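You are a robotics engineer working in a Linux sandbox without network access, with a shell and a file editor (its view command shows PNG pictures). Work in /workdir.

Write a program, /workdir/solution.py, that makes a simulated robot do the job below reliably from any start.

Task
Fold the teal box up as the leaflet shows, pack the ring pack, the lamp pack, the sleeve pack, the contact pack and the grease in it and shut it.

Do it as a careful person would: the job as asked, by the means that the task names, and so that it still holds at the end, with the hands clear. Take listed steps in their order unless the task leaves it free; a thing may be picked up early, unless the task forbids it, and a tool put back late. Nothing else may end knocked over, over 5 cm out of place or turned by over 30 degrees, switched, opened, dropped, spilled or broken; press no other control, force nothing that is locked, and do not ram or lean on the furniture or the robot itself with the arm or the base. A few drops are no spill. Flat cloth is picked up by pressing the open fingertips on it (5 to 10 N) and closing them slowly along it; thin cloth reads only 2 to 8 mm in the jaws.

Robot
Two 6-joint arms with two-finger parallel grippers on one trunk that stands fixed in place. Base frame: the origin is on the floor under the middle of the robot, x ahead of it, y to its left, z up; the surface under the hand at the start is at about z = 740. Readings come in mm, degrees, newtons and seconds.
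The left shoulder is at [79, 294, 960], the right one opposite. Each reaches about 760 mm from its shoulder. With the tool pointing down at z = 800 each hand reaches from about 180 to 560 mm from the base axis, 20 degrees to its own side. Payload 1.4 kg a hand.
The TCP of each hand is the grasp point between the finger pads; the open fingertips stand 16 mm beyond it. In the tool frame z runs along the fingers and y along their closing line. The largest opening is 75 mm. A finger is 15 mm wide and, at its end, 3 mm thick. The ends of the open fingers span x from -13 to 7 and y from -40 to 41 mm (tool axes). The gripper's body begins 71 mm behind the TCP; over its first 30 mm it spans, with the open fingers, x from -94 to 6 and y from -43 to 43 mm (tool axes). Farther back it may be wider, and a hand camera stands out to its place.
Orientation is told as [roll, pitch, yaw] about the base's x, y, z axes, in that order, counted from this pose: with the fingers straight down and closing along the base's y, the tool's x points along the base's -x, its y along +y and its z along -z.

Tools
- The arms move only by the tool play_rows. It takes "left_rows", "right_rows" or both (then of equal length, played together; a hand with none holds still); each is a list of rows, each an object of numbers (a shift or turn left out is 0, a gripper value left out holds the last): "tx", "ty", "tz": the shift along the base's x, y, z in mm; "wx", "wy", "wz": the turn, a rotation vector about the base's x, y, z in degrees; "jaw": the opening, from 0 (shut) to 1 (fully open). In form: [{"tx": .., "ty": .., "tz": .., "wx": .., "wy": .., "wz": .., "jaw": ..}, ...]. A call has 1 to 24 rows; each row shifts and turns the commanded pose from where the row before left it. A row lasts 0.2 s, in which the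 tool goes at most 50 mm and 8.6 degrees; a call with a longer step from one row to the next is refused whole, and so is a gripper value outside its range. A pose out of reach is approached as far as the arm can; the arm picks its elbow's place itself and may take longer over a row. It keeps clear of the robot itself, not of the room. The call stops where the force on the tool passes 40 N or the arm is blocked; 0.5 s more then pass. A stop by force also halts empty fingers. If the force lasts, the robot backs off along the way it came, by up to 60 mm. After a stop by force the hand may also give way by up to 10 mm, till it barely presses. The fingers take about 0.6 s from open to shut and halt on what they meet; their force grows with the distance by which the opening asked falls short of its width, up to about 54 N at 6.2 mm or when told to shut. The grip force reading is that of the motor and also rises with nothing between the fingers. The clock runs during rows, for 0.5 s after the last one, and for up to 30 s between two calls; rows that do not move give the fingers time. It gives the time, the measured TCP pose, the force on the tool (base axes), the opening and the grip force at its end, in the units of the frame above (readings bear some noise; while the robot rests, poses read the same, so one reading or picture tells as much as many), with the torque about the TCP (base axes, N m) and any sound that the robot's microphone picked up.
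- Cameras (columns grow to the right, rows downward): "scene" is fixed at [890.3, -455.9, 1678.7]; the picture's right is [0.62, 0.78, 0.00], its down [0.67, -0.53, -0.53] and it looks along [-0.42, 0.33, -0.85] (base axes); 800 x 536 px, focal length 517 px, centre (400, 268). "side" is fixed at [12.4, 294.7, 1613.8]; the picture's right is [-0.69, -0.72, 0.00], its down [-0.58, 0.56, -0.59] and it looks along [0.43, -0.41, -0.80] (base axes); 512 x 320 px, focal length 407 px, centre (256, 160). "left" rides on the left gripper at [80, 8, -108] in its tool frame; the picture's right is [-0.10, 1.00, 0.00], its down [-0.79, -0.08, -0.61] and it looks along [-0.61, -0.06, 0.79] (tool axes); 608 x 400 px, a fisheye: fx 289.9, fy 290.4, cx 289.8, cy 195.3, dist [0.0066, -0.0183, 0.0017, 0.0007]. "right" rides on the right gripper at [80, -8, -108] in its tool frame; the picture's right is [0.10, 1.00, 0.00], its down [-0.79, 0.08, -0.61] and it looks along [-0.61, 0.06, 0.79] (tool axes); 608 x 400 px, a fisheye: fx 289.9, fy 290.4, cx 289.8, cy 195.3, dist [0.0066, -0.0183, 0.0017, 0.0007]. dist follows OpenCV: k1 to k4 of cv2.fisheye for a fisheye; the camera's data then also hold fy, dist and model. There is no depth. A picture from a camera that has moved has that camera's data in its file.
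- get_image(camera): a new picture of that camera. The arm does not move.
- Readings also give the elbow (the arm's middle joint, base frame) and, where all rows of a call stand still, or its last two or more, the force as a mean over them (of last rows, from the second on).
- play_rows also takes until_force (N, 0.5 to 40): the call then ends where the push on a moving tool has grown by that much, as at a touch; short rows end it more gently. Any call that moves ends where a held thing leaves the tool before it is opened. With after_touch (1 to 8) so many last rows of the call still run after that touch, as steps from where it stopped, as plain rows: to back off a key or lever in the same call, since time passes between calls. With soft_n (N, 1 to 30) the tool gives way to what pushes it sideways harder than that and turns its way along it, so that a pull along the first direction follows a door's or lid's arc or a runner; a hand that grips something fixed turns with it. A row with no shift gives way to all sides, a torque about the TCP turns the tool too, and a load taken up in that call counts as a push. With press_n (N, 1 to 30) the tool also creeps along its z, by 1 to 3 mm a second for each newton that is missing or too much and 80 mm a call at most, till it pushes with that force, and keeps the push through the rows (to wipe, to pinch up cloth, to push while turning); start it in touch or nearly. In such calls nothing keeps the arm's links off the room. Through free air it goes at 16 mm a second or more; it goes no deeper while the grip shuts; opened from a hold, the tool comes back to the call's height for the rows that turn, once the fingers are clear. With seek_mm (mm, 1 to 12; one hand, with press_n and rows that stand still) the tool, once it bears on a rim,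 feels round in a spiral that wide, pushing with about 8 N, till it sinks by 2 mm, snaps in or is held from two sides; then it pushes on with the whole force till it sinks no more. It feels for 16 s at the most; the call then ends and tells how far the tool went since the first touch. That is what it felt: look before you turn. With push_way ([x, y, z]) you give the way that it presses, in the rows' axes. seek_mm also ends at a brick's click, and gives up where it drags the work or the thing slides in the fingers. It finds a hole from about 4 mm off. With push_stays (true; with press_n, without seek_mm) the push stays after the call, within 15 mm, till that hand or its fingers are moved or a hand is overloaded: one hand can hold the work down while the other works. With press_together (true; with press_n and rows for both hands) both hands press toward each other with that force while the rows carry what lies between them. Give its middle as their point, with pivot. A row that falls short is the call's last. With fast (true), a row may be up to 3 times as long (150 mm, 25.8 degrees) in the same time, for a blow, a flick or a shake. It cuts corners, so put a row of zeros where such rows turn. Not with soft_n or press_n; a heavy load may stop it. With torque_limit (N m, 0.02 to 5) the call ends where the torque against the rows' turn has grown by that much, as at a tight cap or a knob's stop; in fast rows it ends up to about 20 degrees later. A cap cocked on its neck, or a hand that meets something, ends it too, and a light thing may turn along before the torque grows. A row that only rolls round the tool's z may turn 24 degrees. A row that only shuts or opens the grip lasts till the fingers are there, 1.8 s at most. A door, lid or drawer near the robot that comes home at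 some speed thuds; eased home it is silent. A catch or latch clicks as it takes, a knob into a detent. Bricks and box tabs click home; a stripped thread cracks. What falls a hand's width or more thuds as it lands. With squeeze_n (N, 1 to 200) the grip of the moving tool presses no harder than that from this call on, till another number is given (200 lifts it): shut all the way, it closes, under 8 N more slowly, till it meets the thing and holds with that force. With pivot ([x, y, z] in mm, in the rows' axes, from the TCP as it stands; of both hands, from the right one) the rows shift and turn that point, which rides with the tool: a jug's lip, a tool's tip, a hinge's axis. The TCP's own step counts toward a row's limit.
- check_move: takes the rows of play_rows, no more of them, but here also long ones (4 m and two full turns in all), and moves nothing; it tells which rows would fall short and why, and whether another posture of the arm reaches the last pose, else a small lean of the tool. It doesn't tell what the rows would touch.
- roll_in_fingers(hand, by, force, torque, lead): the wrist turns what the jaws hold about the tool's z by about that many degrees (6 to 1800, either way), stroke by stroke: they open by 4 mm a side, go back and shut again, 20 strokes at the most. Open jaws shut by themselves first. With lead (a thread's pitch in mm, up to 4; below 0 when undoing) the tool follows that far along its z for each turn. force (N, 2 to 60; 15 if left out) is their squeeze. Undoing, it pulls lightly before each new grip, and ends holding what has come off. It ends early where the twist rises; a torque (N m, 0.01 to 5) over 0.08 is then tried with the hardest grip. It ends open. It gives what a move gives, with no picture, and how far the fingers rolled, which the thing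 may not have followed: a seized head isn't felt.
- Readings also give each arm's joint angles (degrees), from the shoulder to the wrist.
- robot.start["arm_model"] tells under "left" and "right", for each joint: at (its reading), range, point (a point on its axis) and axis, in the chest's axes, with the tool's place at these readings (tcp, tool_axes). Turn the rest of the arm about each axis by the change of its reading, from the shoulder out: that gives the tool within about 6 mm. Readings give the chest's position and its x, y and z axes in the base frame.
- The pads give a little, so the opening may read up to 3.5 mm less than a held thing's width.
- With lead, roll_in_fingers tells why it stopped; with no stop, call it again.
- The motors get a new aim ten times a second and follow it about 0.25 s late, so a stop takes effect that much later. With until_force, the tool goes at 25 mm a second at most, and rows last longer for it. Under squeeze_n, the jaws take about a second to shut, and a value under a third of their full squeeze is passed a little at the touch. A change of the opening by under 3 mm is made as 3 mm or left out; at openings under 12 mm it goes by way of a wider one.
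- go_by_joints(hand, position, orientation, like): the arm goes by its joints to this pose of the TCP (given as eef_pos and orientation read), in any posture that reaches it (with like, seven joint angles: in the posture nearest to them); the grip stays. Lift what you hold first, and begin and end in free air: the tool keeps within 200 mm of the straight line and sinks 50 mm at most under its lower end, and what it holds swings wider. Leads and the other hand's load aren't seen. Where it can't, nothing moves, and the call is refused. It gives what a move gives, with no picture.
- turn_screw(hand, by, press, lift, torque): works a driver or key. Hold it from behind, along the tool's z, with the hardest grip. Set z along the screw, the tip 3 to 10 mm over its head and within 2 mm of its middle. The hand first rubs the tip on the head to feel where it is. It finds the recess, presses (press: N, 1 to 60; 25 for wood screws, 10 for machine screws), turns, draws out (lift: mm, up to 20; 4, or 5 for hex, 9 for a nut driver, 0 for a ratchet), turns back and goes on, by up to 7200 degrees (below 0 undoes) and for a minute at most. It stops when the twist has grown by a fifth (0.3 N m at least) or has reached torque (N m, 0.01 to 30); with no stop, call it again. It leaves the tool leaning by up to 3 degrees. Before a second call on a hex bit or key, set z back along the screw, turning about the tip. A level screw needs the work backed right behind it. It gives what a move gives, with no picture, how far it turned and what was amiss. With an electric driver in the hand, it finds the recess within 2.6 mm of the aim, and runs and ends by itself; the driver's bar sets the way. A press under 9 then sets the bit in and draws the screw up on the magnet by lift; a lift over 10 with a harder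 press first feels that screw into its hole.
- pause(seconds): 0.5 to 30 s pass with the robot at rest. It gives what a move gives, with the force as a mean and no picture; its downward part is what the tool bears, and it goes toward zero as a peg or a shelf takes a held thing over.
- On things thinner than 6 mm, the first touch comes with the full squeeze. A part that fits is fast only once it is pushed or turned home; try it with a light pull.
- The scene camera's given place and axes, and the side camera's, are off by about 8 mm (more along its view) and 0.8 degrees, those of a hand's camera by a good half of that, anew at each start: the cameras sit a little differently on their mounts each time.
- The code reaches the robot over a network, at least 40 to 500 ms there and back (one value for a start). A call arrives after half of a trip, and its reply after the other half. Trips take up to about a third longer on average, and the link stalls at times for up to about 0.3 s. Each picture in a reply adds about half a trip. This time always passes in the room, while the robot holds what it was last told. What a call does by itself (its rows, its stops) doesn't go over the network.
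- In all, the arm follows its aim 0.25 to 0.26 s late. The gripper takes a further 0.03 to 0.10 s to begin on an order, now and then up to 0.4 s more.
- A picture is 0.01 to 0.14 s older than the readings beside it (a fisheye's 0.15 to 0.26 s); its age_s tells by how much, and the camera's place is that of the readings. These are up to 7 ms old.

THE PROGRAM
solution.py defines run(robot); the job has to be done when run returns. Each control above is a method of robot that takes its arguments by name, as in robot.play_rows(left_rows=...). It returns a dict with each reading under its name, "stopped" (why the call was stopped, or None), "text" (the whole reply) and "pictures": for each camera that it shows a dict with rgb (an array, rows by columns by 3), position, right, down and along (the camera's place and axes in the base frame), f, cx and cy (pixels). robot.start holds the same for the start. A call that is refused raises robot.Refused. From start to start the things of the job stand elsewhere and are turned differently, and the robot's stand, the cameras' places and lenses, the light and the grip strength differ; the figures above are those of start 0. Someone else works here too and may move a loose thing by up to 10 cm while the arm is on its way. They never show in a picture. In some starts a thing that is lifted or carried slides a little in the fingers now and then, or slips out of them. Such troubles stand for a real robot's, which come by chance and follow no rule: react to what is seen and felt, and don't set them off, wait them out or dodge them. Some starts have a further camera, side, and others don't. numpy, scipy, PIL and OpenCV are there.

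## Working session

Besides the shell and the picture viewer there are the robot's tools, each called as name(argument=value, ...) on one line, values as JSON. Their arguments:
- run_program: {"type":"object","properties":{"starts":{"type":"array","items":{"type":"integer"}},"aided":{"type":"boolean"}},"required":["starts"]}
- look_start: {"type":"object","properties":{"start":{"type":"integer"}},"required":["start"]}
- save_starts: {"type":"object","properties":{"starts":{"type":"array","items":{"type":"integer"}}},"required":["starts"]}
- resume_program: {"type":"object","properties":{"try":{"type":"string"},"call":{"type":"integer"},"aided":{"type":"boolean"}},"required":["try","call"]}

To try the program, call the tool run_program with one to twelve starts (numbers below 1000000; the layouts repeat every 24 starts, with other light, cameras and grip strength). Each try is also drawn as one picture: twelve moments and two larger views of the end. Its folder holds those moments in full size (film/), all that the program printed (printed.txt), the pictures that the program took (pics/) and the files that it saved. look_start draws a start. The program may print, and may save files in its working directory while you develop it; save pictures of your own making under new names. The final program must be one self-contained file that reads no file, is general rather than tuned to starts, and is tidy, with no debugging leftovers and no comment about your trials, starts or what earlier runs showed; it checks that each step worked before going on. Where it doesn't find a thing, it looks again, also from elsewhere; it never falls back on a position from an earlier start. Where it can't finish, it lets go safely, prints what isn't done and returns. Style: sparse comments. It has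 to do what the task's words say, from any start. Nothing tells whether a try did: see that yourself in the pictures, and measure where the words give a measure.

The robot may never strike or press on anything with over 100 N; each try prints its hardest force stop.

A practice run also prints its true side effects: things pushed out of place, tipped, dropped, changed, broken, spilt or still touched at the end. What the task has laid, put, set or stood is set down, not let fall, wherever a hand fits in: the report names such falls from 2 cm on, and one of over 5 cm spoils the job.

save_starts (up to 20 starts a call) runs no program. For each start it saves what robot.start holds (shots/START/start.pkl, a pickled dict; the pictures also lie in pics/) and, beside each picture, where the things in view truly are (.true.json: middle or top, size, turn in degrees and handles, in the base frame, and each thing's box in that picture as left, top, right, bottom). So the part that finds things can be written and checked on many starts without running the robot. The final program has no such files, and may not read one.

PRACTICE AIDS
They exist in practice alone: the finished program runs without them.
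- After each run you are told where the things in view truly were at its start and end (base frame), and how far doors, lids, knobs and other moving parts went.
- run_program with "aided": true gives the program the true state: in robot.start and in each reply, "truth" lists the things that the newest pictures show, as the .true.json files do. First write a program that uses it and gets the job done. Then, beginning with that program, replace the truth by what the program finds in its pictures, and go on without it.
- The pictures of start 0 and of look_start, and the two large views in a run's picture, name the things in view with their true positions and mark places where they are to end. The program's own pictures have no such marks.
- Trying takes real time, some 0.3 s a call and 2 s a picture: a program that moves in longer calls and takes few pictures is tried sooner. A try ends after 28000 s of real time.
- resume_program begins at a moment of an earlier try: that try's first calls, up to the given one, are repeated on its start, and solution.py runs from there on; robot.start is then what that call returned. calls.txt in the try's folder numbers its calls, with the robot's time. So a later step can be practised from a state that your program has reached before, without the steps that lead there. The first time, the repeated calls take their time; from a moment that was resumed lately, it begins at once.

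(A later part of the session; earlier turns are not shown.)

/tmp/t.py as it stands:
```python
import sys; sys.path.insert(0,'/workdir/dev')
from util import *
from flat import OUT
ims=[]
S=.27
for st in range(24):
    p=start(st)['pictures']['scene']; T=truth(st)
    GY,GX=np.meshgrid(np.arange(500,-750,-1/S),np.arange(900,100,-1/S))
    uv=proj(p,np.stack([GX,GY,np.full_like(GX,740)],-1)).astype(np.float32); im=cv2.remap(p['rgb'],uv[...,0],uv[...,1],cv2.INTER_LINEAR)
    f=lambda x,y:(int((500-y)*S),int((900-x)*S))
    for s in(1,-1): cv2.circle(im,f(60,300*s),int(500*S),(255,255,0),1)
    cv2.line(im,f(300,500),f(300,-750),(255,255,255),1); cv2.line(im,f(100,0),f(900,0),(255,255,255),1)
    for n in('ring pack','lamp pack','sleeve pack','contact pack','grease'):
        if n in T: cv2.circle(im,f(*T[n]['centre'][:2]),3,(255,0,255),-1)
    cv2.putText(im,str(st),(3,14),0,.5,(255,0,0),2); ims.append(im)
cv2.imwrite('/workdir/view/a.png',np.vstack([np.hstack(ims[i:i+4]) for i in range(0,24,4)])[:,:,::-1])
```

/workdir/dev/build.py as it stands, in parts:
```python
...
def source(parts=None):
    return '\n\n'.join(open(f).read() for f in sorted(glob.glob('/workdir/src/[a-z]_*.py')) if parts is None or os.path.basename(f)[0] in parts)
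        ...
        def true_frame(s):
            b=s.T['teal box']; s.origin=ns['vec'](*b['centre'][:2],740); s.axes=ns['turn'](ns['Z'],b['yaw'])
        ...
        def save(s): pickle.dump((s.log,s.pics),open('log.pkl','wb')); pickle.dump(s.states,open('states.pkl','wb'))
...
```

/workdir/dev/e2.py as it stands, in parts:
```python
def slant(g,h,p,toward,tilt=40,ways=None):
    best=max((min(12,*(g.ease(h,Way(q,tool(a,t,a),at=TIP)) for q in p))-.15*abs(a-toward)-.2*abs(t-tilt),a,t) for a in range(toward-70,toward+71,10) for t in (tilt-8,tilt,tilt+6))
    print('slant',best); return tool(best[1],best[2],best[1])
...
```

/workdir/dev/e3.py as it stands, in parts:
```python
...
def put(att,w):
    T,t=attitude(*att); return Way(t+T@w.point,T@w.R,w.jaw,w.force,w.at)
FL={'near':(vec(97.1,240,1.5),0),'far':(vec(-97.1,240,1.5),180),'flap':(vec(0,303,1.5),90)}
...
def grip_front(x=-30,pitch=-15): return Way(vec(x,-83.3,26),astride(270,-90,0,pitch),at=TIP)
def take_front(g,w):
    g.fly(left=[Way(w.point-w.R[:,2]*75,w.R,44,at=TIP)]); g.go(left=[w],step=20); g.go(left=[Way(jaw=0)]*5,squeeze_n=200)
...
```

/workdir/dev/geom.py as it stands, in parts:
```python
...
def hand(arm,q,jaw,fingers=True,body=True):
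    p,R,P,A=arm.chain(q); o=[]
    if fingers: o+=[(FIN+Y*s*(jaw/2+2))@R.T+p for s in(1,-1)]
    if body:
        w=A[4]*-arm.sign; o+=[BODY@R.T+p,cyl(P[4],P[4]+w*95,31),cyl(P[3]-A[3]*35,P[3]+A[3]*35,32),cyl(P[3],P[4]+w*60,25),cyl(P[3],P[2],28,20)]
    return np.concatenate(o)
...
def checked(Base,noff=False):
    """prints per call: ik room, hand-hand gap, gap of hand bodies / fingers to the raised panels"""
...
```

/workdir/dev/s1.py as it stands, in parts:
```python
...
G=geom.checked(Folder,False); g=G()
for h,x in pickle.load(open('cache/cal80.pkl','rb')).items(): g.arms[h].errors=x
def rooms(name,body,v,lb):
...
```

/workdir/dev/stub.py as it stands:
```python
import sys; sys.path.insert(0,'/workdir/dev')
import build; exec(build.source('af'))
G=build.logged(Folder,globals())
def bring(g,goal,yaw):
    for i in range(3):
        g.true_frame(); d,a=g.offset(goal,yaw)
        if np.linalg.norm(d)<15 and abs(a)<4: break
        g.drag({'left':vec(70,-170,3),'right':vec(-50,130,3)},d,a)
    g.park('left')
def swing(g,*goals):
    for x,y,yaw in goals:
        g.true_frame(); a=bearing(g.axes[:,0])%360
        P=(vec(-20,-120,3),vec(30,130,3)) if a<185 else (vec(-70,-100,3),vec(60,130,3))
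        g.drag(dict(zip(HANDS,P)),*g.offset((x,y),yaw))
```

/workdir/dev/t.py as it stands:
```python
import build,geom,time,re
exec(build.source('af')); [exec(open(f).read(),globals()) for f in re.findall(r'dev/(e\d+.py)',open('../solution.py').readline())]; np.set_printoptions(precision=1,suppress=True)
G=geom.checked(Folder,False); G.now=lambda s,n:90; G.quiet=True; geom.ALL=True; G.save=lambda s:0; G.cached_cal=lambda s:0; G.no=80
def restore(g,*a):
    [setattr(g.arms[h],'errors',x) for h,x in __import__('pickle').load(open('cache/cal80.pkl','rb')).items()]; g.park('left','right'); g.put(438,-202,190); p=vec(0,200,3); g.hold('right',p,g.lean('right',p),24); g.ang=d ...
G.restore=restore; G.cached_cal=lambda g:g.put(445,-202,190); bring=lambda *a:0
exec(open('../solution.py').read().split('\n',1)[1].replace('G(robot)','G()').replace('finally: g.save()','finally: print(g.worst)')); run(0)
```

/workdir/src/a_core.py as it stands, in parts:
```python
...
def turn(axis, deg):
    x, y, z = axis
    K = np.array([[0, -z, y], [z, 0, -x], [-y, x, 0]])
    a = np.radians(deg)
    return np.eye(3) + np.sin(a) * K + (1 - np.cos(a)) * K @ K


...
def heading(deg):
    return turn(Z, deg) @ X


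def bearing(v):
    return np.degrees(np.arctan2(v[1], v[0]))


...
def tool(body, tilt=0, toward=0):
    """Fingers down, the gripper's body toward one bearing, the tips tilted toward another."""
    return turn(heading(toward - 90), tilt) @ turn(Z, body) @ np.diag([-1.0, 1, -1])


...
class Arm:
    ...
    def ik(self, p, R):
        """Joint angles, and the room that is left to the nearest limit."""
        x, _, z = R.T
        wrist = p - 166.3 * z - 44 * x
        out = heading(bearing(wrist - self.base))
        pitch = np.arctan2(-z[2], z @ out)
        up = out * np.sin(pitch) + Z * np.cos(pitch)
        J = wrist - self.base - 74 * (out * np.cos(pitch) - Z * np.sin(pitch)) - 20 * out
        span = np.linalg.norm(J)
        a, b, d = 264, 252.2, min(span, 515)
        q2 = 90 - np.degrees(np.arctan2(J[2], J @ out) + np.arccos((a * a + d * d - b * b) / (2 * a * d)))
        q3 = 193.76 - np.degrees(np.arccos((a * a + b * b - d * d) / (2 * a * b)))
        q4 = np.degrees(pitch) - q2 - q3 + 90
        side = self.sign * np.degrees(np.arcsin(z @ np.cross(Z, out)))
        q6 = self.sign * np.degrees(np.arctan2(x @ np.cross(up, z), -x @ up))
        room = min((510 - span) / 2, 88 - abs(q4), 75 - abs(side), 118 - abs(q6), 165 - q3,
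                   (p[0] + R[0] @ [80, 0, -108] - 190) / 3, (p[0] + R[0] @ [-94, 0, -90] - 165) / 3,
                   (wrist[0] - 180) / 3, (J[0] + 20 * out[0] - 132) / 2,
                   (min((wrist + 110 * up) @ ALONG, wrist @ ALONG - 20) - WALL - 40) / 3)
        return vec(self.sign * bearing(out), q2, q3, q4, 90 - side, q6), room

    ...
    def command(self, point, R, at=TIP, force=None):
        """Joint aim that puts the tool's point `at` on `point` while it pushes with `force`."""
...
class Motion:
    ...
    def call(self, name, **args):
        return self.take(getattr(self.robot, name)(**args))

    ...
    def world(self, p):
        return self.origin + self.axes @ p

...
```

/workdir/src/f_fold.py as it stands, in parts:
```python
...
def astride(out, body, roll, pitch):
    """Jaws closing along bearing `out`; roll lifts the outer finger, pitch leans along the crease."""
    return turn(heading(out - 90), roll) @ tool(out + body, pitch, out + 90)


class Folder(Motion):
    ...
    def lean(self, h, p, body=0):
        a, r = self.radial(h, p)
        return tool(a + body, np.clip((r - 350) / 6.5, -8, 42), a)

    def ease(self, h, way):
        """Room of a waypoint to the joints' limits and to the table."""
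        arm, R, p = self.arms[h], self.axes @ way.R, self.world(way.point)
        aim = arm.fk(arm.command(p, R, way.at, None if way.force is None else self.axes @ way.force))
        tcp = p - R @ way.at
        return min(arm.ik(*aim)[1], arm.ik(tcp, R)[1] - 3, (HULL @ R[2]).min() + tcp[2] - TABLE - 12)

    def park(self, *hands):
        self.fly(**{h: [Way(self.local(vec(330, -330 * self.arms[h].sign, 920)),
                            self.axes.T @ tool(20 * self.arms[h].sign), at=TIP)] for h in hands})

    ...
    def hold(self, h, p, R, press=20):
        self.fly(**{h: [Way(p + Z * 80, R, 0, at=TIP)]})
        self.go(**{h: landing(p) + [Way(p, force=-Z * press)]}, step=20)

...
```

resume_program(try="050_start80", call=20, aided=true)

```text
start 80: the program ran to its end; ended at 57 s after 3 calls; force stops 0; side effects: kitbox lid is still touched; picture: runs/051_start80/film.png
truly, at the start (base frame, mm): teal box middle [505.0, 21.0, 741.0], turned 161.0 degrees; ring pack middle [612.0, 309.0, 750.0], turned -54.0 degrees; teal box inside top [505.0, 19.0, 743.0], turned 161.0 degrees; lamp pack middle [536.0, 373.0, 751.0], turned -38.0 degrees; sleeve pack middle [393.0, 244.0, 750.0], turned -137.0 degrees; contact pack middle [462.0, 310.0, 749.0], turned 155.0 degrees; grease middle [301.0, 219.0, 750.0], turned -89.0 degrees; teal box right back ear middle [347.0, -43.0, 741.0], turned to 0.0 degrees (shut 90.0, open 0.0); teal box right side middle [384.0, 63.0, 741.0], turned to 0.0 degrees (shut 90.0, open 0.0); teal box right lid wing middle [320.0, -152.0, 741.0], turned to 0.0 degrees (shut 90.0, open 0.0); teal box back wall middle [468.0, -86.0, 741.0], turned to -0.0 degrees (shut 90.0, open 0.0); teal box right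 front ear middle [422.0, 169.0, 741.0], turned to -0.0 degrees (shut 90.0, open 0.0); teal box lid middle [432.0, -188.0, 741.0], turned to 0.0 degrees (shut 90.0, open 0.0); green patch lead middle [287.0, 473.0, 743.0]; green patch plug middle [405.0, 439.0, 745.0], turned -78.0 degrees; teal box front wall middle [543.0, 128.0, 741.0], turned to -0.0 degrees (shut 90.0, open 0.0)
truly, at the end (base frame, mm): teal box middle [446.0, -202.0, 742.0], turned -170.0 degrees; ring pack middle [612.0, 309.0, 750.0], turned -54.0 degrees; teal box inside top [446.0, -204.0, 743.0], turned -170.0 degrees; lamp pack middle [536.0, 373.0, 751.0], turned -38.0 degrees; sleeve pack middle [393.0, 244.0, 750.0], turned -137.0 degrees; contact pack middle [462.0, 310.0, 749.0], turned 155.0 degrees; grease middle [301.0, 219.0, 750.0], turned -89.0 degrees; teal box lid middle [482.0, -420.0, 741.0], turned to 0.0 degrees (shut 90.0, open 0.0); teal box back wall middle [464.0, -314.0, 741.0], turned to -0.0 degrees (shut 90.0, open 0.0); teal box right lid wing middle [367.0, -443.0, 742.0], turned to 0.1 degrees (shut 90.0, open 0.0); teal box left lid wing middle [599.0, -404.0, 742.0], turned to 0.1 degrees (shut 90.0, open 0.0); teal box lid flap middle [500.0, -522.0, 742.0], turned to 0.1 degrees (shut 90.0, open 0.0); teal box right back ear middle [338.0, -334.0, 742.0], turned to 0.0 degrees (shut 90.0, open 0.0); teal box left back ear middle [591.0, -292.0, 742.0], turned to 0.0 degrees (shut 90.0, open 0.0); green patch plug middle [405.0, 439.0, 745.0], turned -78.0 degrees; green patch plug middle [382.0, 551.0, 745.0], turned -78.0 degrees
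truly, parts that move: teal box right back ear turns from 90 (shut) to 0 (open) degrees: 0 at the start, 0 to 0 on the way, 0 at the end; teal box right side turns from 90 (shut) to 0 (open) degrees: 0 at the start, 0 to 0 on the way, -0 at the end; teal box right lid wing turns from 90 (shut) to 0 (open) degrees: 0 at the start, 0 to 0.1 on the way, 0.1 at the end; teal box back wall turns from 90 (shut) to 0 (open) degrees: -0 at the start, -0 to -0 on the way, -0 at the end; teal box right front ear turns from 90 (shut) to 0 (open) degrees: -0 at the start, -0 to 18.8 on the way, 18.8 at the end; teal box lid turns from 90 (shut) to 0 (open) degrees: 0 at the start, 0 to 0 on the way, 0 at the end; teal box front wall turns from 90 (shut) to 0 (open) degrees: -0 at the start, -0 to 0.2 on the way, 0.2 at the end; teal box inner wall turns from 90 (shut) to 0 (open) degrees: -0 at the start, -0 to 0.1 on the way, 0 at the end
```

```bash
cd /workdir; cat runs/051*/out.txt; grep -c . runs/050_start80/calls.txt; tail -7 runs/050_start80/calls.txt | cut -c1-100
```

```text
#116 go t=55 l[-84 -580 183] e[-29 -393 154] F[6 0 -2] o0/42 | 446,-202,190 
#117 go t=56 l[185 -445 182] e[160 -362 156] F[4 4 -1] o0/42 | 446,-202,190 
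#118 go t=57 ['left hand out of reach, approached as far as the arm can: row 3 (row 3: joint 4 at its end (1 is at the shoulder); short by 5.0 mm and 5.0 degrees)'] l[187 -451 177] e[162 -358 151] F[1 1 -1] o0/42 | 446,-202,190 
a move was stopped
120
114 292.7 s play_rows
115 294.1 s play_rows
116 295.8 s play_rows
117 296.8 s play_rows
118 298.4 s play_rows
119 300.4 s play_rows
120 301.7 s play_rows
```

resume_program(try="050_start80", call=115, aided=true)

```text
start 80: the program ran to its end; ended at 386 s after 34 calls; force stops 0; side effects: kitbox front is still touched; kitbox inner is still touched; picture: runs/052_start80/film.png
truly, at the start (base frame, mm): teal box middle [505.0, 21.0, 741.0], turned 161.0 degrees; ring pack middle [612.0, 309.0, 750.0], turned -54.0 degrees; teal box inside top [505.0, 19.0, 743.0], turned 161.0 degrees; lamp pack middle [536.0, 373.0, 751.0], turned -38.0 degrees; sleeve pack middle [393.0, 244.0, 750.0], turned -137.0 degrees; contact pack middle [462.0, 310.0, 749.0], turned 155.0 degrees; grease middle [301.0, 219.0, 750.0], turned -89.0 degrees; teal box right back ear middle [347.0, -43.0, 741.0], turned to 0.0 degrees (shut 90.0, open 0.0); teal box right side middle [384.0, 63.0, 741.0], turned to 0.0 degrees (shut 90.0, open 0.0); teal box right lid wing middle [320.0, -152.0, 741.0], turned to 0.0 degrees (shut 90.0, open 0.0); teal box back wall middle [468.0, -86.0, 741.0], turned to -0.0 degrees (shut 90.0, open 0.0); teal box right front ear middle [422.0, 169.0, 741.0], turned to -0.0 degrees (shut 90.0, open 0.0); teal box lid middle [432.0, -188.0, 741.0], turned to 0.0 degrees (shut 90.0, open 0.0); green patch lead middle [287.0, 473.0, 743.0]; green patch plug middle [405.0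, 439.0, 745.0], turned -78.0 degrees; teal box front wall middle [543.0, 128.0, 741.0], turned to -0.0 degrees (shut 90.0, open 0.0)
truly, at the end (base frame, mm): teal box middle [476.0, -82.0, 743.0], turned -175.0 degrees; ring pack middle [612.0, 309.0, 750.0], turned -54.0 degrees; teal box inside top [476.0, -84.0, 745.0], turned -175.0 degrees; lamp pack middle [536.0, 373.0, 751.0], turned -38.0 degrees; sleeve pack middle [393.0, 244.0, 750.0], turned -137.0 degrees; contact pack middle [462.0, 310.0, 749.0], turned 155.0 degrees; grease middle [301.0, 219.0, 750.0], turned -89.0 degrees; teal box wall top middle [469.0, 0.0, 798.0], turned to 79.6 degrees (shut 90.0, open 0.0); teal box inner wall middle [469.0, -3.0, 772.0], turned to 100.8 degrees (shut 90.0, open 0.0); teal box front wall middle [469.0, 4.0, 771.0], turned to 89.7 degrees (shut 90.0, open 0.0); teal box right lid wing middle [388.0, -315.0, 760.0], turned to 61.9 degrees (shut 90.0, open 0.0); teal box right side middle [374.0, -91.0, 770.0], turned to 88.8 degrees (shut 90.0, open 0.0); teal box left side middle [578.0, -74.0, 770.0], turned to 88.8 degrees (shut 90.0, open 0.0); teal box right back ear middle [410.0, -178.0, 770.0], turned to 77.1 degrees (shut 90.0, open 0.0); teal box lid middle [494.0, -303.0, 742.0], turned to 0.8 degrees (shut 90.0, open 0.0); teal box lid flap middle [501.0, -392.0, 762.0], turned to 68.5 degrees (shut 90.0, open 0.0)
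truly, parts that move: teal box right back ear turns from 90 (shut) to 0 (open) degrees: 0 at the start, 0 to 77.3 on the way, 77.1 at the end; teal box right side turns from 90 (shut) to 0 (open) degrees: 0 at the start, 0 to 88.8 on the way, 88.8 at the end; teal box right lid wing turns from 90 (shut) to 0 (open) degrees: 0 at the start, 0 to 122.1 on the way, 61.9 at the end; teal box back wall turns from 90 (shut) to 0 (open) degrees: -0 at the start, -3.5 to 0.1 on the way, -3.5 at the end; teal box right front ear turns from 90 (shut) to 0 (open) degrees: -0 at the start, -0 to 89.8 on the way, 89.6 at the end; teal box lid turns from 90 (shut) to 0 (open) degrees: 0 at the start, -3.5 to 5.9 on the way, 0.8 at the end; teal box front wall turns from 90 (shut) to 0 (open) degrees: -0 at the start, -0 to 90.3 on the way, 89.7 at the end; teal box wall top turns from 90 (shut) to 0 (open) degrees: 80.3 at the start, 79.6 to 81.7 on the way, 79.6 at the end
```

```bash
cd /workdir; cat runs/052*/out.txt
```

```text
#116 go t=297 l[-56 -184 26] e[-1 2 -3] F[3 -3 -1] o9/55 | 436,-30,163 t1 z743 F=90 I=100 L=89 Lid=3 RBe=77 RFe=90 R=89 T=80
#117 go t=298 l[23 -82 26] e[-2 1 0] F[-1 0 0] o9/54 | 436,-30,163 t1 z743 
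#118 go t=300 l[24 -94 24] e[-1 -1 -2] F[5 -1 2] o9/55 | 438,-23,163 t19 z770 
#119 bend t=302 r[4 343 188] e[1 1 0] F[1 1 -1] o64/0 | 438,-23,163 t19 z770 
#120 go t=304 r[-2 311 140] e[-2 1 2] F[-1 1 1] o64/0 | 438,-23,163 t19 z770 Rw=62
#121 go t=306 r[0 300 145] e[0 7 -1] F[-1 4 1] o2/55 | 438,-23,163 t19 z769 Lid=5 Flap=41
#122 go t=310 l[25 -84 25] e[0 0 -1] F[1 0 -1] o9/55 r[-1 280 31] e[-1 -8 -1] F[3 1 2] o2/55 | 435,-29,163 t2 z744 Lid=4 Flap=130
#123 go t=313 r[3 321 79] e[3 0 -1] F[3 -2 -1] o30/0 | 435,-28,163 t2 z744 Flap=66
#124 go t=314 r[5 321 120] e[2 0 1] F[0 -2 -1] o30/0 | 435,-28,163 t2 z744 
#125 go t=316 l[24 -84 26] e[-1 -1 0] F[2 -1 1] o9/56 | 437,-26,163 t0 z744 
#126 go t=318 l[-36 -82 29] e[-2 -1 0] F[13 -3 0] o9/55 | 459,-39,140 t1 z746 
#127 go t=319 l[23 -85 29] e[-2 -2 3] F[-2 -1 0] o9/55 | 460,-39,140 t1 z746 
#128 go t=321 l[64 -84 73] e[-2 -1 0] F[-3 0 0] o9/55 | 436,-23,140 t45 z813 
#129 bend t=324 r[-71 256 213] e[0 2 -3] F[-3 -2 0] o64/0 | 436,-23,139 t45 z813 Lw=1
#130 go t=325 r[-65 239 161] e[0 -1 3] F[-2 -2 2] o64/0 | 436,-23,139 t45 z813 Flap=65
#131 go t=328 r[-46 242 162] e[-1 2 4] F[-2 0 3] o2/55 | 436,-23,139 t43 z812 Lw=39 Lid=-4
#132 go t=331 l[20 -87 32] e[-6 -1 3] F[-1 0 -1] o9/55 r[-80 231 65] e[-1 -5 2] F[0 0 3] o2/55 | 465,-42,142 t7 z761 B=-4 Lw=135 Lid=-2
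#133 go t=335 r[-108 229 112] e[2 0 -2] F[0 0 -2] o30/0 | 463,-39,140 t6 z759 Lw=70 Lid=-1
#134 go t=336 r[-108 230 151] e[0 1 -1] F[0 1 -2] o30/0 | 463,-39,140 t6 z759 
#135 go t=338 l[22 -86 27] e[-3 -2 1] F[3 -1 -1] o9/55 | 461,-37,140 t2 z745 
#136 go t=341 l[35 -13 28] e[-6 -1 -1] F[5 -1 -1] o9/55 | 467,-90,182 t2 z745 Lid=1
#137 go t=342 l[20 -80 28] e[-5 3 2] F[0 -1 1] o9/55 | 467,-90,182 t2 z745 
lay 9.0 [90, 20, 0]
#138 lay t=344 r[-140 231 88] e[2 1 2] F[11 0 0] o0/42 | 467,-90,182 t2 z745 LBe=78
#139 go t=349 r[-78 230 12] e[-10 0 5] F[-2 0 4] o0/42 | 463,-89,180 t2 z745 Lw=128 Lid=0
#140 go t=354 r[-77 229 9] e[-9 -1 2] F[-1 0 6] o0/42 | 463,-89,180 t2 z745 Lw=129
#141 go t=356 r[-117 230 88] e[0 0 -3] F[0 1 -1] o0/43 | 464,-90,181 t2 z744 Lw=73
lay 10.013400994709059 [90, 0, 0]
#142 lay t=360 r[-2 349 88] e[-2 1 3] F[9 -4 0] o0/43 | 464,-90,181 t2 z744 
#143 go t=363 r[-1 290 13] e[-1 17 6] F[4 3 7] o0/42 | 466,-84,181 t1 z744 Flap=124
#144 go t=368 r[0 294 3] e[0 20 -4] F[0 3 4] o0/42 | 468,-82,181 t1 z743 Flap=109
#145 go t=371 r[0 323 88] e[0 0 -3] F[-2 1 1] o0/42 | 467,-83,182 t1 z743 Flap=69
lay 12.0 [90, -10, 0]
#146 lay t=374 r[144 231 87] e[2 1 1] F[-2 2 0] o0/42 | 467,-84,182 t1 z744 
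#147 go t=378 r[84 228 1] e[16 -2 -6] F[2 0 2] o0/42 | 477,-82,185 t1 z744 I=101 Lid=1 Rw=87
#148 go t=383 r[85 230 0] e[17 0 -7] F[2 0 5] o0/42 | 477,-82,185 t1 z744 
#149 go t=386 r[119 230 91] e[2 0 -1] F[0 1 -2] o0/43 | 476,-82,185 t1 z743 Rw=62
```

```bash
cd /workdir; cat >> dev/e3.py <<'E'
def shove(g,h,p,way,force,extra=0,tol=3,most=30):
    for k in range(4):
        g.go(**{h:[Way(p+way*extra,force=force)]},step=12)
        short=(p-g.tip(h))@way
        if short<tol: break
        extra=min(extra+short*1.1,most)
    return extra
def lay(g,name,press=9,dwell=20):
    O,out=FL[name]; O=O-Y*5*(name!='flap'); e=heading(out)
    p=O+e*45+Z*30
    _,*best=max((min(12,*(g.ease('right',Way(q,astride(out,b,ro,pi),at=TIP)) for q in (p,p+Z*60,O-e*50)))-.1*abs(ro+10)-.1*abs(pi),b,ro,pi) for b in (90,-90) for ro in range(-30,31,10) for pi in range(-30,31,10))
    print('lay',_,best); R=astride(out,*best)
    g.fly(right=[Way(p+Z*55,R,0,at=TIP)])
    g.go(right=[Way(p),Way(O+e*15+Z*30)],step=15)
    x=shove(g,'right',O-e*15+Z*30,-e,-e*2.5-Z*1)
    x=shove(g,'right',O-e*28+Z*21,-e,-e*3-Z*3,x)
    g.go(right=[Way(O-e*(29+x*k)+Z*z,force=-e*f-Z*5) for z,k,f in ((15,.8,2.2),(10,.6,1.4),(6,.4,.7))],step=6)
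    g.go(right=[Way(force=-Z*press)]*dwell)
    g.go(right=[Way(O+Z*25-e*20),Way(O+Z*38+e*10),Way(O+Z*50+e*35),Way(O+Z*85+e*35)],step=20)
E
cat > solution.py <<'E'
exec(open('/workdir/dev/stub.py').read()); exec(open('/workdir/dev/e1.py').read()); exec(open('/workdir/dev/e2.py').read()); exec(open('/workdir/dev/e3.py').read())
def run(robot):
    g=G(robot); g.restore('052_start80',137); g.ang=dict(R=90,L=90,RBe=80,LBe=80,RFe=90,LFe=90,F=90,T=90,I=90)
    try:
        w=grip_front(25,-12)
        if g.quiet: g.put(465,-90,183); g.park('right'); take_front(g,w)
        g.go(left=[Way(jaw=40)]*3+[Way(w.point+Z*70)]); g.true_frame()
        p=vec(10,40,3); g.hold('left',p,g.lean('left',p),28)
        for n in ('far','flap','near'): lay(g,n)
    except Trouble as e: print(e)
    finally: g.save()
E
cd dev; python3 t.py
```

```text
go  t=23 room 22 gap 125 body -2 ltable
lay 9.0 [90, 20, 0]
lay 10.0 [90, 10, 0]
lay 12.0 [90, -10, 0]
[np.float64(10.894826431131321), np.float64(90.77419193584221), np.float64(-1.683335665819186)]
```

resume_program(try="052_start80", call=137, aided=true)

```text
start 80: the program ran to its end; ended at 406 s after 26 calls; force stops 0; side effects: kitbox is still touched; kitbox roll is still touched; picture: runs/053_start80/film.png
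truly, at the start (base frame, mm): teal box middle [505.0, 21.0, 741.0], turned 161.0 degrees; ring pack middle [612.0, 309.0, 750.0], turned -54.0 degrees; teal box inside top [505.0, 19.0, 743.0], turned 161.0 degrees; lamp pack middle [536.0, 373.0, 751.0], turned -38.0 degrees; sleeve pack middle [393.0, 244.0, 750.0], turned -137.0 degrees; contact pack middle [462.0, 310.0, 749.0], turned 155.0 degrees; grease middle [301.0, 219.0, 750.0], turned -89.0 degrees; teal box right back ear middle [347.0, -43.0, 741.0], turned to 0.0 degrees (shut 90.0, open 0.0); teal box right side middle [384.0, 63.0, 741.0], turned to 0.0 degrees (shut 90.0, open 0.0); teal box right lid wing middle [320.0, -152.0, 741.0], turned to 0.0 degrees (shut 90.0, open 0.0); teal box back wall middle [468.0, -86.0, 741.0], turned to -0.0 degrees (shut 90.0, open 0.0); teal box right front ear middle [422.0, 169.0, 741.0], turned to -0.0 degrees (shut 90.0, open 0.0); teal box lid middle [432.0, -188.0, 741.0], turned to 0.0 degrees (shut 90.0, open 0.0); green patch lead middle [287.0, 473.0, 743.0]; green patch plug middle [405.0, 439.0, 745.0], turned -78.0 degrees; teal box front wall middle [543.0, 128.0, 741.0], turned to -0.0 degrees (shut 90.0, open 0.0)
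truly, at the end (base frame, mm): teal box middle [466.0, -86.0, 741.0], turned -177.0 degrees; ring pack middle [612.0, 309.0, 750.0], turned -54.0 degrees; teal box inside top [466.0, -88.0, 743.0], turned -177.0 degrees; lamp pack middle [536.0, 373.0, 751.0], turned -38.0 degrees; sleeve pack middle [393.0, 244.0, 750.0], turned -137.0 degrees; contact pack middle [462.0, 310.0, 749.0], turned 155.0 degrees; grease middle [301.0, 219.0, 750.0], turned -89.0 degrees; teal box back wall middle [471.0, -200.0, 741.0], turned to 0.0 degrees (shut 90.0, open 0.0); teal box right back ear middle [396.0, -179.0, 769.0], turned to 77.1 degrees (shut 90.0, open 0.0); teal box right lid wing middle [383.0, -315.0, 762.0], turned to 100.3 degrees (shut 90.0, open 0.0); teal box right side middle [364.0, -91.0, 768.0], turned to 88.8 degrees (shut 90.0, open 0.0); teal box left back ear middle [543.0, -172.0, 769.0], turned to 78.0 degrees (shut 90.0, open 0.0); teal box inner wall middle [462.0, -7.0, 770.0], turned to 99.4 degrees (shut 90.0, open 0.0); teal box front wall middle [462.0, 0.0, 768.0], turned to 89.5 degrees (shut 90.0, open 0.0); teal box left side middle [568.0, -82.0, 768.0], turned to 88.8 degrees (shut 90.0, open 0.0); teal box wall top middle [462.0, -3.0, 795.0], turned to 79.7 degrees (shut 90.0, open 0.0)
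truly, parts that move: teal box right back ear turns from 90 (shut) to 0 (open) degrees: 0 at the start, 0 to 77.1 on the way, 77.1 at the end; teal box right side turns from 90 (shut) to 0 (open) degrees: 0 at the start, 0 to 88.8 on the way, 88.8 at the end; teal box right lid wing turns from 90 (shut) to 0 (open) degrees: 0 at the start, 0 to 172 on the way, 100.3 at the end; teal box back wall turns from 90 (shut) to 0 (open) degrees: -0 at the start, -3.5 to -0 on the way, 0 at the end; teal box right front ear turns from 90 (shut) to 0 (open) degrees: -0 at the start, -0 to 89.7 on the way, 89.6 at the end; teal box lid turns from 90 (shut) to 0 (open) degrees: 0 at the start, -3.5 to 5.1 on the way, 0 at the end; teal box front wall turns from 90 (shut) to 0 (open) degrees: -0 at the start, -0 to 90.1 on the way, 89.5 at the end; teal box wall top turns from 90 (shut) to 0 (open) degrees: 80.4 at the start, 79.6 to 80.5 on the way, 79.7 at the end
```

```bash
cd /workdir; cat runs/053*/out.txt
```

```text
#138 go t=344 l[24 -83 91] e[-1 0 -5] F[1 -1 -2] o40/0 | 467,-90,182 F=90 I=100 L=89 RBe=77 RFe=90 Rw=62 R=89 T=80
#139 hold t=346 l[7 39 80] e[-3 -1 -3] F[-3 3 0] o0/42 | 467,-90,182 B=-1 LBe=78
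#140 go t=350 l[10 34 0] e[0 -6 -3] F[0 -1 13] o0/42 | 465,-88,182 B=0
lay 9.0 [90, 20, 0]
#141 lay t=352 r[-142 235 88] e[0 0 1] F[10 0 -1] o0/42 | 465,-88,182 Lw=70
#142 go t=354 r[-118 234 32] e[-5 -1 0] F[-6 1 -2] o0/42 | 465,-88,182 Lw=78
#143 go t=356 r[-83 234 28] e[-1 -1 -3] F[-7 0 -1] o0/43 | 465,-88,182 Lw=120 Flap=65
#144 go t=358 r[-71 234 21] e[-2 -1 -1] F[-8 0 2] o0/42 | 465,-88,182 Lw=142
#145 go t=360 r[-65 235 8] e[3 0 0] F[0 0 5] o0/42 | 465,-88,182 Lw=170
#146 go t=365 r[-64 234 5] e[4 -1 -2] F[-1 1 8] o0/43 | 465,-88,182 Lw=172
#147 go t=367 r[-131 235 80] e[1 0 -7] F[0 0 -1] o0/42 | 465,-88,182 Lw=101
lay 10.736473243230686 [90, 0, 0]
#148 lay t=371 r[-1 347 90] e[-1 -1 3] F[8 -3 -1] o0/42 | 465,-88,182 
#149 go t=373 r[2 321 30] e[2 3 -2] F[1 2 0] o0/43 | 465,-88,182 Flap=70
#150 go t=374 r[1 288 30] e[1 0 -2] F[-2 4 0] o0/42 | 465,-88,182 Flap=116
#151 go t=376 r[2 276 19] e[2 1 -3] F[-2 4 1] o0/42 | 465,-88,182 Flap=144
#152 go t=378 r[2 273 9] e[2 -1 1] F[-6 1 3] o0/42 | 465,-88,182 Flap=166
#153 go t=382 r[2 273 5] e[2 -1 -3] F[-2 0 7] o0/43 | 465,-88,182 Flap=172
#154 go t=385 r[2 337 83] e[2 -1 -3] F[0 1 -2] o0/42 | 465,-88,182 Flap=100
lay 12.0 [90, -10, 0]
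#155 lay t=388 r[142 235 86] e[0 0 0] F[-4 1 0] o0/42 | 465,-88,182 
#156 go t=391 r[119 234 32] e[7 -1 0] F[4 0 2] o0/42 | 465,-88,182 Rw=65
#157 go t=392 r[89 233 30] e[7 -2 -1] F[3 0 2] o0/42 | 465,-88,182 Rw=111
#158 go t=394 r[85 233 29] e[11 -2 -3] F[10 -2 3] o0/42 | 465,-88,182 Rw=117
#159 go t=395 r[81 233 30] e[10 -2 -2] F[5 0 -1] o0/42 | 466,-87,182 I=99 Rw=118
#160 go t=396 r[69 233 20] e[11 -2 -2] F[7 0 4] o0/43 | 466,-86,183 Rw=145
#161 go t=398 r[65 235 9] e[2 0 2] F[0 0 6] o0/42 | 466,-86,183 Rw=167
#162 go t=403 r[66 235 6] e[2 0 -2] F[-1 0 7] o0/42 | 466,-86,183 Rw=172
#163 go t=406 r[134 233 86] e[2 -2 -1] F[1 0 -3] o0/42 | 466,-86,183 Rw=100
```

```bash
cd /workdir; cat >> dev/e3.py <<'E'
def lidway(B,L,s,x,roll,pitch=0,off=7,force=None):
    u=lambda a:vec(0,np.cos(np.radians(a)),np.sin(np.radians(a))); n=u(B+L-90)
    return Way(vec(x,86.4,1.5)+52.8*u(B)+s*u(B+L)+n*off,astride(0,90,roll,0)@turn(Y,pitch),force=force,at=TIP)
def raise_back(g):
    w=grip_front(25,-12); take_front(g,w)
    g.go(left=[put((0,k),w) for k in (3,6,10)],step=15)
    R=astride(0,90,-55,0)
    g.fly(right=[Way(vec(150,225,70),R,0,at=TIP)])
    g.go(right=[Way(vec(130,225,25)),Way(vec(60,225,15))],step=20)
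    g.go(left=[w],right=[Way(vec(60,220,35))],step=10)
    g.go(right=[lidway(B,L,85,60,-55) for B,L in ((25,3),(40,5),(55,8),(70,12),(82,16))],step=20)
    g.go(right=[lidway(90,25,85,60,-55,force=-Y*1.5),Way(force=-Y*1.5)],step=20)
    g.go(right=[lidway(B,L,85,60,-55,off=20) for B,L in ((75,10),(55,5),(40,0))],step=20)
def shut(g):
    R=astride(270,-90,-40,-15)
    g.go(left=[Way(jaw=40)]*3+[Way(g.tip('left')+Z*70)])
    g.fly(left=[Way(vec(10,-125,70),R,0,at=TIP)]); g.go(left=[Way(vec(10,-105,35)),Way(vec(10,-92,30))],step=15)
    g.go(right=[lidway(B,L,s,x,ro) for B,L,s,x,ro in ((50,5,100,60,-55),(65,10,105,60,-55),(78,18,110,60,-55),(85,30,115,50,-48),(87,42,120,40,-40))],step=20)
    g.go(right=[lidway(B,L,s,x,ro,off=4) for B,L,s,x,ro in ((88,54,120,30,-32),(88,66,120,20,-25))],step=15)
    g.go(right=[lidway(88,78,120,20,-25,off=3)],step=10)
    g.go(right=[lidway(90,86,120,20,-25,off=2)],step=10)
    g.go(right=[lidway(90,90,120,20,-25,off=1.5,force=-Z*6)],step=10)
    g.go(right=[lidway(90,90,120,20,-25,off=1.5,force=-Z*12-Y*4)],left=[Way(force=Y*4)],step=10)
    g.go(right=[Way(force=-Z*20-Y*4)]*4,step=10)
    g.go(right=[Way(),Way(g.tip('right')+Z*100)],left=[Way(),Way(g.tip('left')-Y*40)],step=15)
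    g.call('pause',seconds=3)
E
cat > solution.py <<'E'
exec(open('/workdir/dev/stub.py').read()); exec(open('/workdir/dev/e1.py').read()); exec(open('/workdir/dev/e2.py').read()); exec(open('/workdir/dev/e3.py').read())
def run(robot):
    g=G(robot); g.restore('053_start80',163); g.ang=dict(R=90,L=90,RBe=80,LBe=80,RFe=90,LFe=90,F=90,T=90,I=90)
    try:
        if g.quiet: g.put(465,-90,183); g.park('right'); p=vec(10,40,3); g.hold('left',p,g.lean('left',p),28)
        g.go(left=[Way(),Way(vec(10,30,100))]); g.true_frame()
        raise_back(g); g.true_frame(); shut(g)
    except Trouble as e: print(e)
    finally: g.save()
E
cd dev; python3 t.py
```

```text
go  t=16 room 22 gap 125 body -2 ltable
go  t=18 room 23 gap 122 body 1 lR
raise_back  t=29 room -38 gap 999 body 77 rtable
go  t=32 room -35 gap 999 body 38 rtable
go  t=33 room -1 gap 999 body 45 rtable
go  t=36 room -3 gap 66 body 80 rtable
go  t=38 room -0 gap 47 body 122 rR
go  t=41 room -3 gap 53 body 97 rtable
go  t=51 room -2 gap 113 body 121 rR
go  t=52 room -2 gap 70 body 117 rR
go  t=54 room -3 gap 45 body 93 rR
go  t=55 room -4 gap 25 body 72 rR
go  t=58 room -4 gap 8 body 50 rR
go  t=59 room -3 gap 1 body 45 rR
go  t=61 room -3 gap 2 body 34 rR
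go  t=65 room -8 gap 3 body 46 rR
[np.float64(-37.83414335502719), np.float64(1.3086861380157289), np.float64(-1.683286477799129)]
```

resume_program(try="053_start80", call=163, aided=true)

```text
start 80: the program ran to its end; ended at 439 s after 16 calls; force stops 0; side effects: kitbox front is still touched; kitbox lid is still touched; picture: runs/054_start80/film.png
truly, at the start (base frame, mm): teal box middle [505.0, 21.0, 741.0], turned 161.0 degrees; ring pack middle [612.0, 309.0, 750.0], turned -54.0 degrees; teal box inside top [505.0, 19.0, 743.0], turned 161.0 degrees; lamp pack middle [536.0, 373.0, 751.0], turned -38.0 degrees; sleeve pack middle [393.0, 244.0, 750.0], turned -137.0 degrees; contact pack middle [462.0, 310.0, 749.0], turned 155.0 degrees; grease middle [301.0, 219.0, 750.0], turned -89.0 degrees; teal box right back ear middle [347.0, -43.0, 741.0], turned to 0.0 degrees (shut 90.0, open 0.0); teal box right side middle [384.0, 63.0, 741.0], turned to 0.0 degrees (shut 90.0, open 0.0); teal box right lid wing middle [320.0, -152.0, 741.0], turned to 0.0 degrees (shut 90.0, open 0.0); teal box back wall middle [468.0, -86.0, 741.0], turned to -0.0 degrees (shut 90.0, open 0.0); teal box right front ear middle [422.0, 169.0, 741.0], turned to -0.0 degrees (shut 90.0, open 0.0); teal box lid middle [432.0, -188.0, 741.0], turned to 0.0 degrees (shut 90.0, open 0.0); green patch lead middle [287.0, 473.0, 743.0]; green patch plug middle [405.0, 439.0, 745.0], turned -78.0 degrees; teal box front wall middle [543.0, 128.0, 741.0], turned to -0.0 degrees (shut 90.0, open 0.0)
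truly, at the end (base frame, mm): teal box middle [493.0, -62.0, 742.0], turned -175.0 degrees; ring pack middle [612.0, 309.0, 750.0], turned -54.0 degrees; teal box inside top [494.0, -63.0, 743.0], turned -175.0 degrees; lamp pack middle [536.0, 373.0, 751.0], turned -38.0 degrees; sleeve pack middle [393.0, 244.0, 750.0], turned -137.0 degrees; contact pack middle [462.0, 310.0, 749.0], turned 155.0 degrees; grease middle [301.0, 219.0, 750.0], turned -89.0 degrees; teal box front wall middle [485.0, 25.0, 768.0], turned to 89.6 degrees (shut 90.0, open 0.0); teal box wall top middle [486.0, 21.0, 795.0], turned to 79.3 degrees (shut 90.0, open 0.0); teal box inner wall middle [486.0, 18.0, 770.0], turned to 99.8 degrees (shut 90.0, open 0.0); teal box right front ear middle [413.0, 14.0, 769.0], turned to 89.9 degrees (shut 90.0, open 0.0); teal box right lid wing middle [409.0, -116.0, 834.0], turned to 111.0 degrees (shut 90.0, open 0.0); teal box lid flap middle [493.0, -56.0, 886.0], turned to 100.1 degrees (shut 90.0, open 0.0); teal box lid middle [499.0, -124.0, 844.0], turned to 79.1 degrees (shut 90.0, open 0.0); teal box right side middle [392.0, -71.0, 768.0], turned to 88.6 degrees (shut 90.0, open 0.0); teal box right back ear middle [414.0, -129.0, 768.0], turned to 145.3 degrees (shut 90.0, open 0.0)
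truly, parts that move: teal box right back ear turns from 90 (shut) to 0 (open) degrees: 0 at the start, 0 to 145.3 on the way, 145.3 at the end; teal box right side turns from 90 (shut) to 0 (open) degrees: 0 at the start, 0 to 88.8 on the way, 88.6 at the end; teal box right lid wing turns from 90 (shut) to 0 (open) degrees: 0 at the start, 0 to 172 on the way, 111 at the end; teal box back wall turns from 90 (shut) to 0 (open) degrees: -0 at the start, -2.2 to 12.5 on the way, 12.5 at the end; teal box right front ear turns from 90 (shut) to 0 (open) degrees: -0 at the start, -0 to 90 on the way, 89.9 at the end; teal box lid turns from 90 (shut) to 0 (open) degrees: 0 at the start, 0 to 87.8 on the way, 79.1 at the end; teal box front wall turns from 90 (shut) to 0 (open) degrees: -0 at the start, -0 to 90.4 on the way, 89.6 at the end; teal box wall top turns from 90 (shut) to 0 (open) degrees: 80 at the start, 79.3 to 80.1 on the way, 79.3 at the end
```

```bash
cd /workdir; cat runs/054*/out.txt
```

```text
#164 go t=408 l[10 32 94] e[0 2 -6] F[1 -1 -4] o0/42 | 466,-86,183 F=90 I=99 LBe=78 L=89 RBe=77 Rw=100 R=89 T=80
#165 take_front t=410 l[41 -83 93] e[1 1 -6] F[-1 1 -1] o44/0 | 466,-86,183 Flap=100 RFe=90
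#166 go t=412 l[25 -81 29] e[0 2 3] F[7 -5 0] o44/0 | 466,-86,183 
#167 go t=414 l[24 -81 29] e[-1 2 3] F[1 0 0] o9/55 | 466,-86,182 I=101
#168 go t=415 l[23 -87 31] e[-2 1 4] F[-7 4 1] o9/55 | 467,-85,182 t9 z756 
#169 raise_back t=417 ['right hand out of reach, approached as far as the arm can: row 6 (row 6: joint 3 at its end (1 is at the shoulder); short by 26.0 mm and 7.0 degrees)'] r[134 233 54] e[-16 8 -16] F[-1 0 2] o0/42 | 467,-84,182 t9 z756 
#170 go t=419 r[65 222 11] e[5 -3 -4] F[3 0 3] o0/42 | 471,-82,184 t9 z756 B=-2
#171 go t=421 l[18 -80 30] e[-7 3 4] F[2 -3 1] o9/55 r[67 219 26] e[7 -1 -9] F[0 2 -3] o0/42 | 476,-86,184 t2 z746 I=100 Lid=7
#172 go t=424 r[64 102 130] e[4 13 -9] F[2 4 -1] o0/42 | 472,-77,183 t1 z743 Lid=88 RBe=91
#173 go t=425 r[61 64 133] e[1 7 -1] F[1 3 1] o0/42 | 472,-75,183 Lid=85 RBe=137 Rw=105
#174 go t=428 r[64 203 73] e[4 -1 -2] F[1 -2 2] o0/42 | 472,-75,183 Lid=41 RBe=78 Rw=100
#175 go t=430 l[27 -79 93] e[0 0 -6] F[4 -2 -1] o40/0 | 472,-75,183 T=79
#176 shut t=432 l[8 -123 65] e[-2 2 -5] F[-5 2 0] o0/42 | 472,-75,183 B=12
#177 go t=434 l[11 -91 31] e[1 1 1] F[-4 0 -1] o0/42 | 472,-75,183 
#178 go t=438 r[30 30 160] e[-10 11 9] F[2 4 0] o0/42 | 498,-64,189 t15 z763 Lid=78 RBe=139 Rw=107
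#179 go t=439 ['right hand out of reach, approached as far as the arm can: row 2 (row 2: joint 6 at its end (1 is at the shoulder); short by 13.0 mm and 3.0 degrees)'] r[29 21 150] e[9 39 40] F[2 2 0] o0/42 | 493,-62,185 Lid=79 RBe=145 Rw=111
a move was stopped
```

```bash
cd /workdir; cat >> dev/e3.py <<'E'
def back_ear(g,s,first=0,r=38,z=16):
    O=vec(s*101.5,83,z); W=[]
    for a in list(range(first,166,15))+[174]:
        c,n=np.cos(np.radians(a)),np.sin(np.radians(a)); u=vec(-s*n,c,0); m=vec(s*c,n,0)
        W.append(Way(O+u*r+m*5,force=-m*np.interp(a,(130,174),(1.5,3))))
    p=W[0].point+turn(Z,s*first)@vec(s*22,0,0); R=slant(g,'right',[p,W[-1].point],270,32)
    g.fly(right=[Way(p+Z*75,R,0,at=TIP)])
    g.go(right=[Way(p+Z*10),Way(p)]+W+[Way(force=W[-1].force)]*4,step=20)
    q=O+vec(-s*40,-38,0)
    g.go(right=[Way(q),Way(q+vec(-s*35,5,0)),Way(q+vec(-s*35,5,80))],step=25)
def lidframe(B,L):
    return vec(0,86.4,1.5)+turn(X,B)@Y*52.8,turn(X,B+L)
def wing_grip(s,B,L,phi,jaw=None,back=0):
    O,T=lidframe(B,L); S=turn(Y,-s*10); R=T@S@turn(X,-phi)@tool(270)
    return Way(O+T@(vec(s*97.1,72,0)+S@Z*24)-R[:,2]*back,R,jaw,at=TIP)
def raise_back(g,s=-1,p0=40,p1=62):
    g.fly(right=[wing_grip(s,0,0,p0,40,65)]); g.go(right=[wing_grip(s,0,0,p0)],step=20)
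    g.go(right=[Way(jaw=0)]*6,squeeze_n=20)
    W=lambda B,L,**k:wing_grip(s,B,L,np.interp(B+L,(20,105),(p0,p1)),**k)
    g.go(right=[W(B,B/7) for B in range(7,92,7)]+[Way()]*8,step=20)
    g.go(right=[W(B,B/7) for B in range(84,48,-7)]+[Way(jaw=30)]*3+[W(49,7,back=65)],squeeze_n=200)
def lidway(B,L,tilt,s=125,x=0,off=5,force=None):
    O,T=lidframe(B,L); return Way(O+T@vec(x,s,-off),astride(90,90,-tilt,0),force=force,at=TIP)
def shut(g):
    R=astride(270,-90,-40,-10)
    g.fly(left=[Way(vec(10,-125,80),R,0,at=TIP)]); g.go(left=[Way(vec(10,-105,35)),Way(vec(10,-93,30))],step=15)
    w=lidway(45,5,50,off=22); g.fly(right=[Way(w.point+vec(0,50,70),w.R,0,at=TIP)])
    g.go(right=[w]+[lidway(*a) for a in ((55,8,48),(65,12,45),(78,18,42),(85,30,38),(87,42,34))],step=20)
    g.go(right=[lidway(*a,off=3) for a in ((88,54,30),(88,66,26))],step=15)
    g.go(right=[lidway(88,78,24,off=3)],step=10)
    g.go(right=[lidway(90,86,22,off=2)],step=10)
    g.go(right=[lidway(90,90,22,off=1.5,force=-Z*6)],step=10)
    g.go(right=[lidway(90,90,22,off=1.5,force=-Z*12-Y*4)],left=[Way(force=Y*4)],step=10)
    g.go(right=[Way(force=-Z*20-Y*4)]*4,step=10)
    g.go(right=[Way(),Way(g.tip('right')+Z*100)],left=[Way(),Way(g.tip('left')-Y*40)],step=15)
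    g.call('pause',seconds=3)
E
cat > solution.py <<'E'
exec(open('/workdir/dev/stub.py').read()); exec(open('/workdir/dev/e1.py').read()); exec(open('/workdir/dev/e2.py').read()); exec(open('/workdir/dev/e3.py').read())
def run(robot):
    g=G(robot); g.restore('053_start80',163); g.ang=dict(R=90,L=90,RBe=80,LBe=80,RFe=90,LFe=90,F=90,T=90,I=90)
    try:
        if g.quiet: g.put(465,-90,183); g.park('right'); p=vec(10,40,3); g.hold('left',p,g.lean('left',p),28)
        g.go(left=[Way(),Way(vec(10,30,90))]); g.true_frame()
        p=vec(10,-35,3); g.hold('left',p,tool(130,30,115),22)
        back_ear(g,1,45); back_ear(g,-1,45)
        raise_back(g); g.go(left=[Way(),Way(p+vec(0,-20,100))]); g.true_frame(); shut(g)
    except Trouble as e: print(e)
    finally: g.save()
E
cd dev; python3 t.py
```

```text
go  t=16 room 22 gap 125 body -2 ltable
go  t=18 room 24 gap 125 body 1 lRFe
go  t=22 room 31 gap 999 body 1 lT
slant (12.0, 270, 32)
slant (10.5, 260, 32)
go  t=53 room -9 gap 1 body 63 rT
go  t=56 room -6 gap 2 body 83 rT
go  t=58 room 31 gap 54 body 7 lT
shut  t=66 room -26 gap 999 body 197 rL
go  t=70 room -10 gap 134 body 143 rtable
[np.float64(-25.530617071482098), np.float64(1.412788737084604), np.float64(-1.683286477799129)]
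```

```bash
cd /workdir/dev; cat > pl.py <<'E'
import build,geom,pickle,itertools,sys,warnings,re; warnings.simplefilter('ignore')
src=build.source('af').replace("room = min((510 - span)","self.why = ((510 - span)").replace("        return vec(self.sign * bearing(out)","        room = min(self.why)\n        return vec(self.sign * bearing(out)")
exec(src); [exec(open(f).read(),globals()) for f in ('e1.py','e2.py','e3.py')]; np.set_printoptions(precision=0,suppress=True,linewidth=200)
from scipy.spatial import cKDTree
G=geom.checked(Folder,False); g=G()
for h,x in pickle.load(open('cache/cal80.pkl','rb')).items(): g.arms[h].errors=x
WHY='span j4 j5 j6 j3 cam plate wrist J4 wall'.split()
def why(h,w):
    a=g.arms[h]; e=g.ease(h,w); a.ik(*a.fk(a.command(g.world(w.point),g.axes@w.R,w.at,None if w.force is None else g.axes@w.force))); return f"{e:.0f}{WHY[int(np.argmin(a.why))]}"
def cloud(h,w,jaw=10):
    a=g.arms[h]; R=g.axes@w.R; return geom.hand(a,a.ik(g.world(w.point)-R@w.at,R)[0],jaw)
def gap(l,r): return cKDTree(cloud('left',l)).query(cloud('right',r),distance_upper_bound=150)[0].min()
E
cat > s2.py <<'E'
from pl import *
for pose in ((465,-90,183),(450,-70,170)):
  g.put(*pose)
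  H=[Way(vec(x,-35,3),tool(b,30,t),at=TIP) for x,b,t in ((10,130,115),(50,130,115),(-40,100,100),(10,170,100))]
  print(pose,[why('left',h) for h in H])
  for s in (1,-1):
    for p1 in (55,65):
        e=wing_grip(s,90,13,p1); print(s,p1,[why('right',wing_grip(s,0,0,p,back=b)) for p in (25,40) for b in (65,0)],why('right',e),[round(min(999,gap(h,e))) for h in H])
  for B,L,t in ((45,5,50),(50,15,40),(50,15,30)):
    for pitch in (0,25,40):
      for s in (125,90):
        w=lidway(B,L,t,off=20,s=s,x=30); w.R=astride(90,90,-t,pitch); print(B,L,t,pitch,s,why('right',w),end=' | ')
    print()
E
python3 s2.py
```

```text
(465, -90, 183) ['30span', '30span', '9span', '24span']
1 55 ['11j6', '15j6', '-1j6', '5j6'] -18j4 [1, 0, 2, 1]
1 65 ['11j6', '15j6', '-1j6', '5j6'] -6j4 [1, 0, 1, 1]
-1 55 ['13j6', '17j6', '2j6', '9j6'] -41j4 [1, 1, 1, 1]
-1 65 ['13j6', '17j6', '2j6', '9j6'] -35j4 [1, 2, 1, 1]
45 5 50 0 125 -3j4 | 45 5 50 0 90 6j4 | 45 5 50 25 125 10wall | 45 5 50 25 90 18j5 | 45 5 50 40 125 17j5 | 45 5 50 40 90 19j5 | 
50 15 40 0 125 5j4 | 50 15 40 0 90 14j4 | 50 15 40 25 125 28j5 | 50 15 40 25 90 29j5 | 50 15 40 40 125 29j5 | 50 15 40 40 90 29j3 | 
50 15 30 0 125 10j4 | 50 15 30 0 90 18j4 | 50 15 30 25 125 39cam | 50 15 30 25 90 40cam | 50 15 30 40 125 34j3 | 50 15 30 40 90 29j3 | 
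(450, -70, 170) ['30span', '30span', '7span', '19span']
1 55 ['29j6', '32j3', '15j6', '24j6'] -36j4 [1, 0, 0, 2]
1 65 ['29j6', '32j3', '15j6', '24j6'] -22j4 [1, 1, 2, 1]
-1 55 ['28j6', '32j6', '17j6', '24j6'] -50j4 [1, 2, 1, 1]
-1 65 ['28j6', '32j6', '17j6', '24j6'] -43j4 [1, 1, 1, 1]
45 5 50 0 125 22wall | 45 5 50 0 90 22j5 | 45 5 50 25 125 17cam | 45 5 50 25 90 18cam | 45 5 50 40 125 8j3 | 45 5 50 40 90 4j3 | 
50 15 40 0 125 30cam | 50 15 40 0 90 32cam | 50 15 40 25 125 19cam | 50 15 40 25 90 20cam | 50 15 40 40 125 11j3 | 50 15 40 40 90 7j3 | 
50 15 30 0 125 30cam | 50 15 30 0 90 34cam | 50 15 30 25 125 19cam | 50 15 30 25 90 20cam | 50 15 30 40 125 14j3 | 50 15 30 40 90 10j3 | 
```

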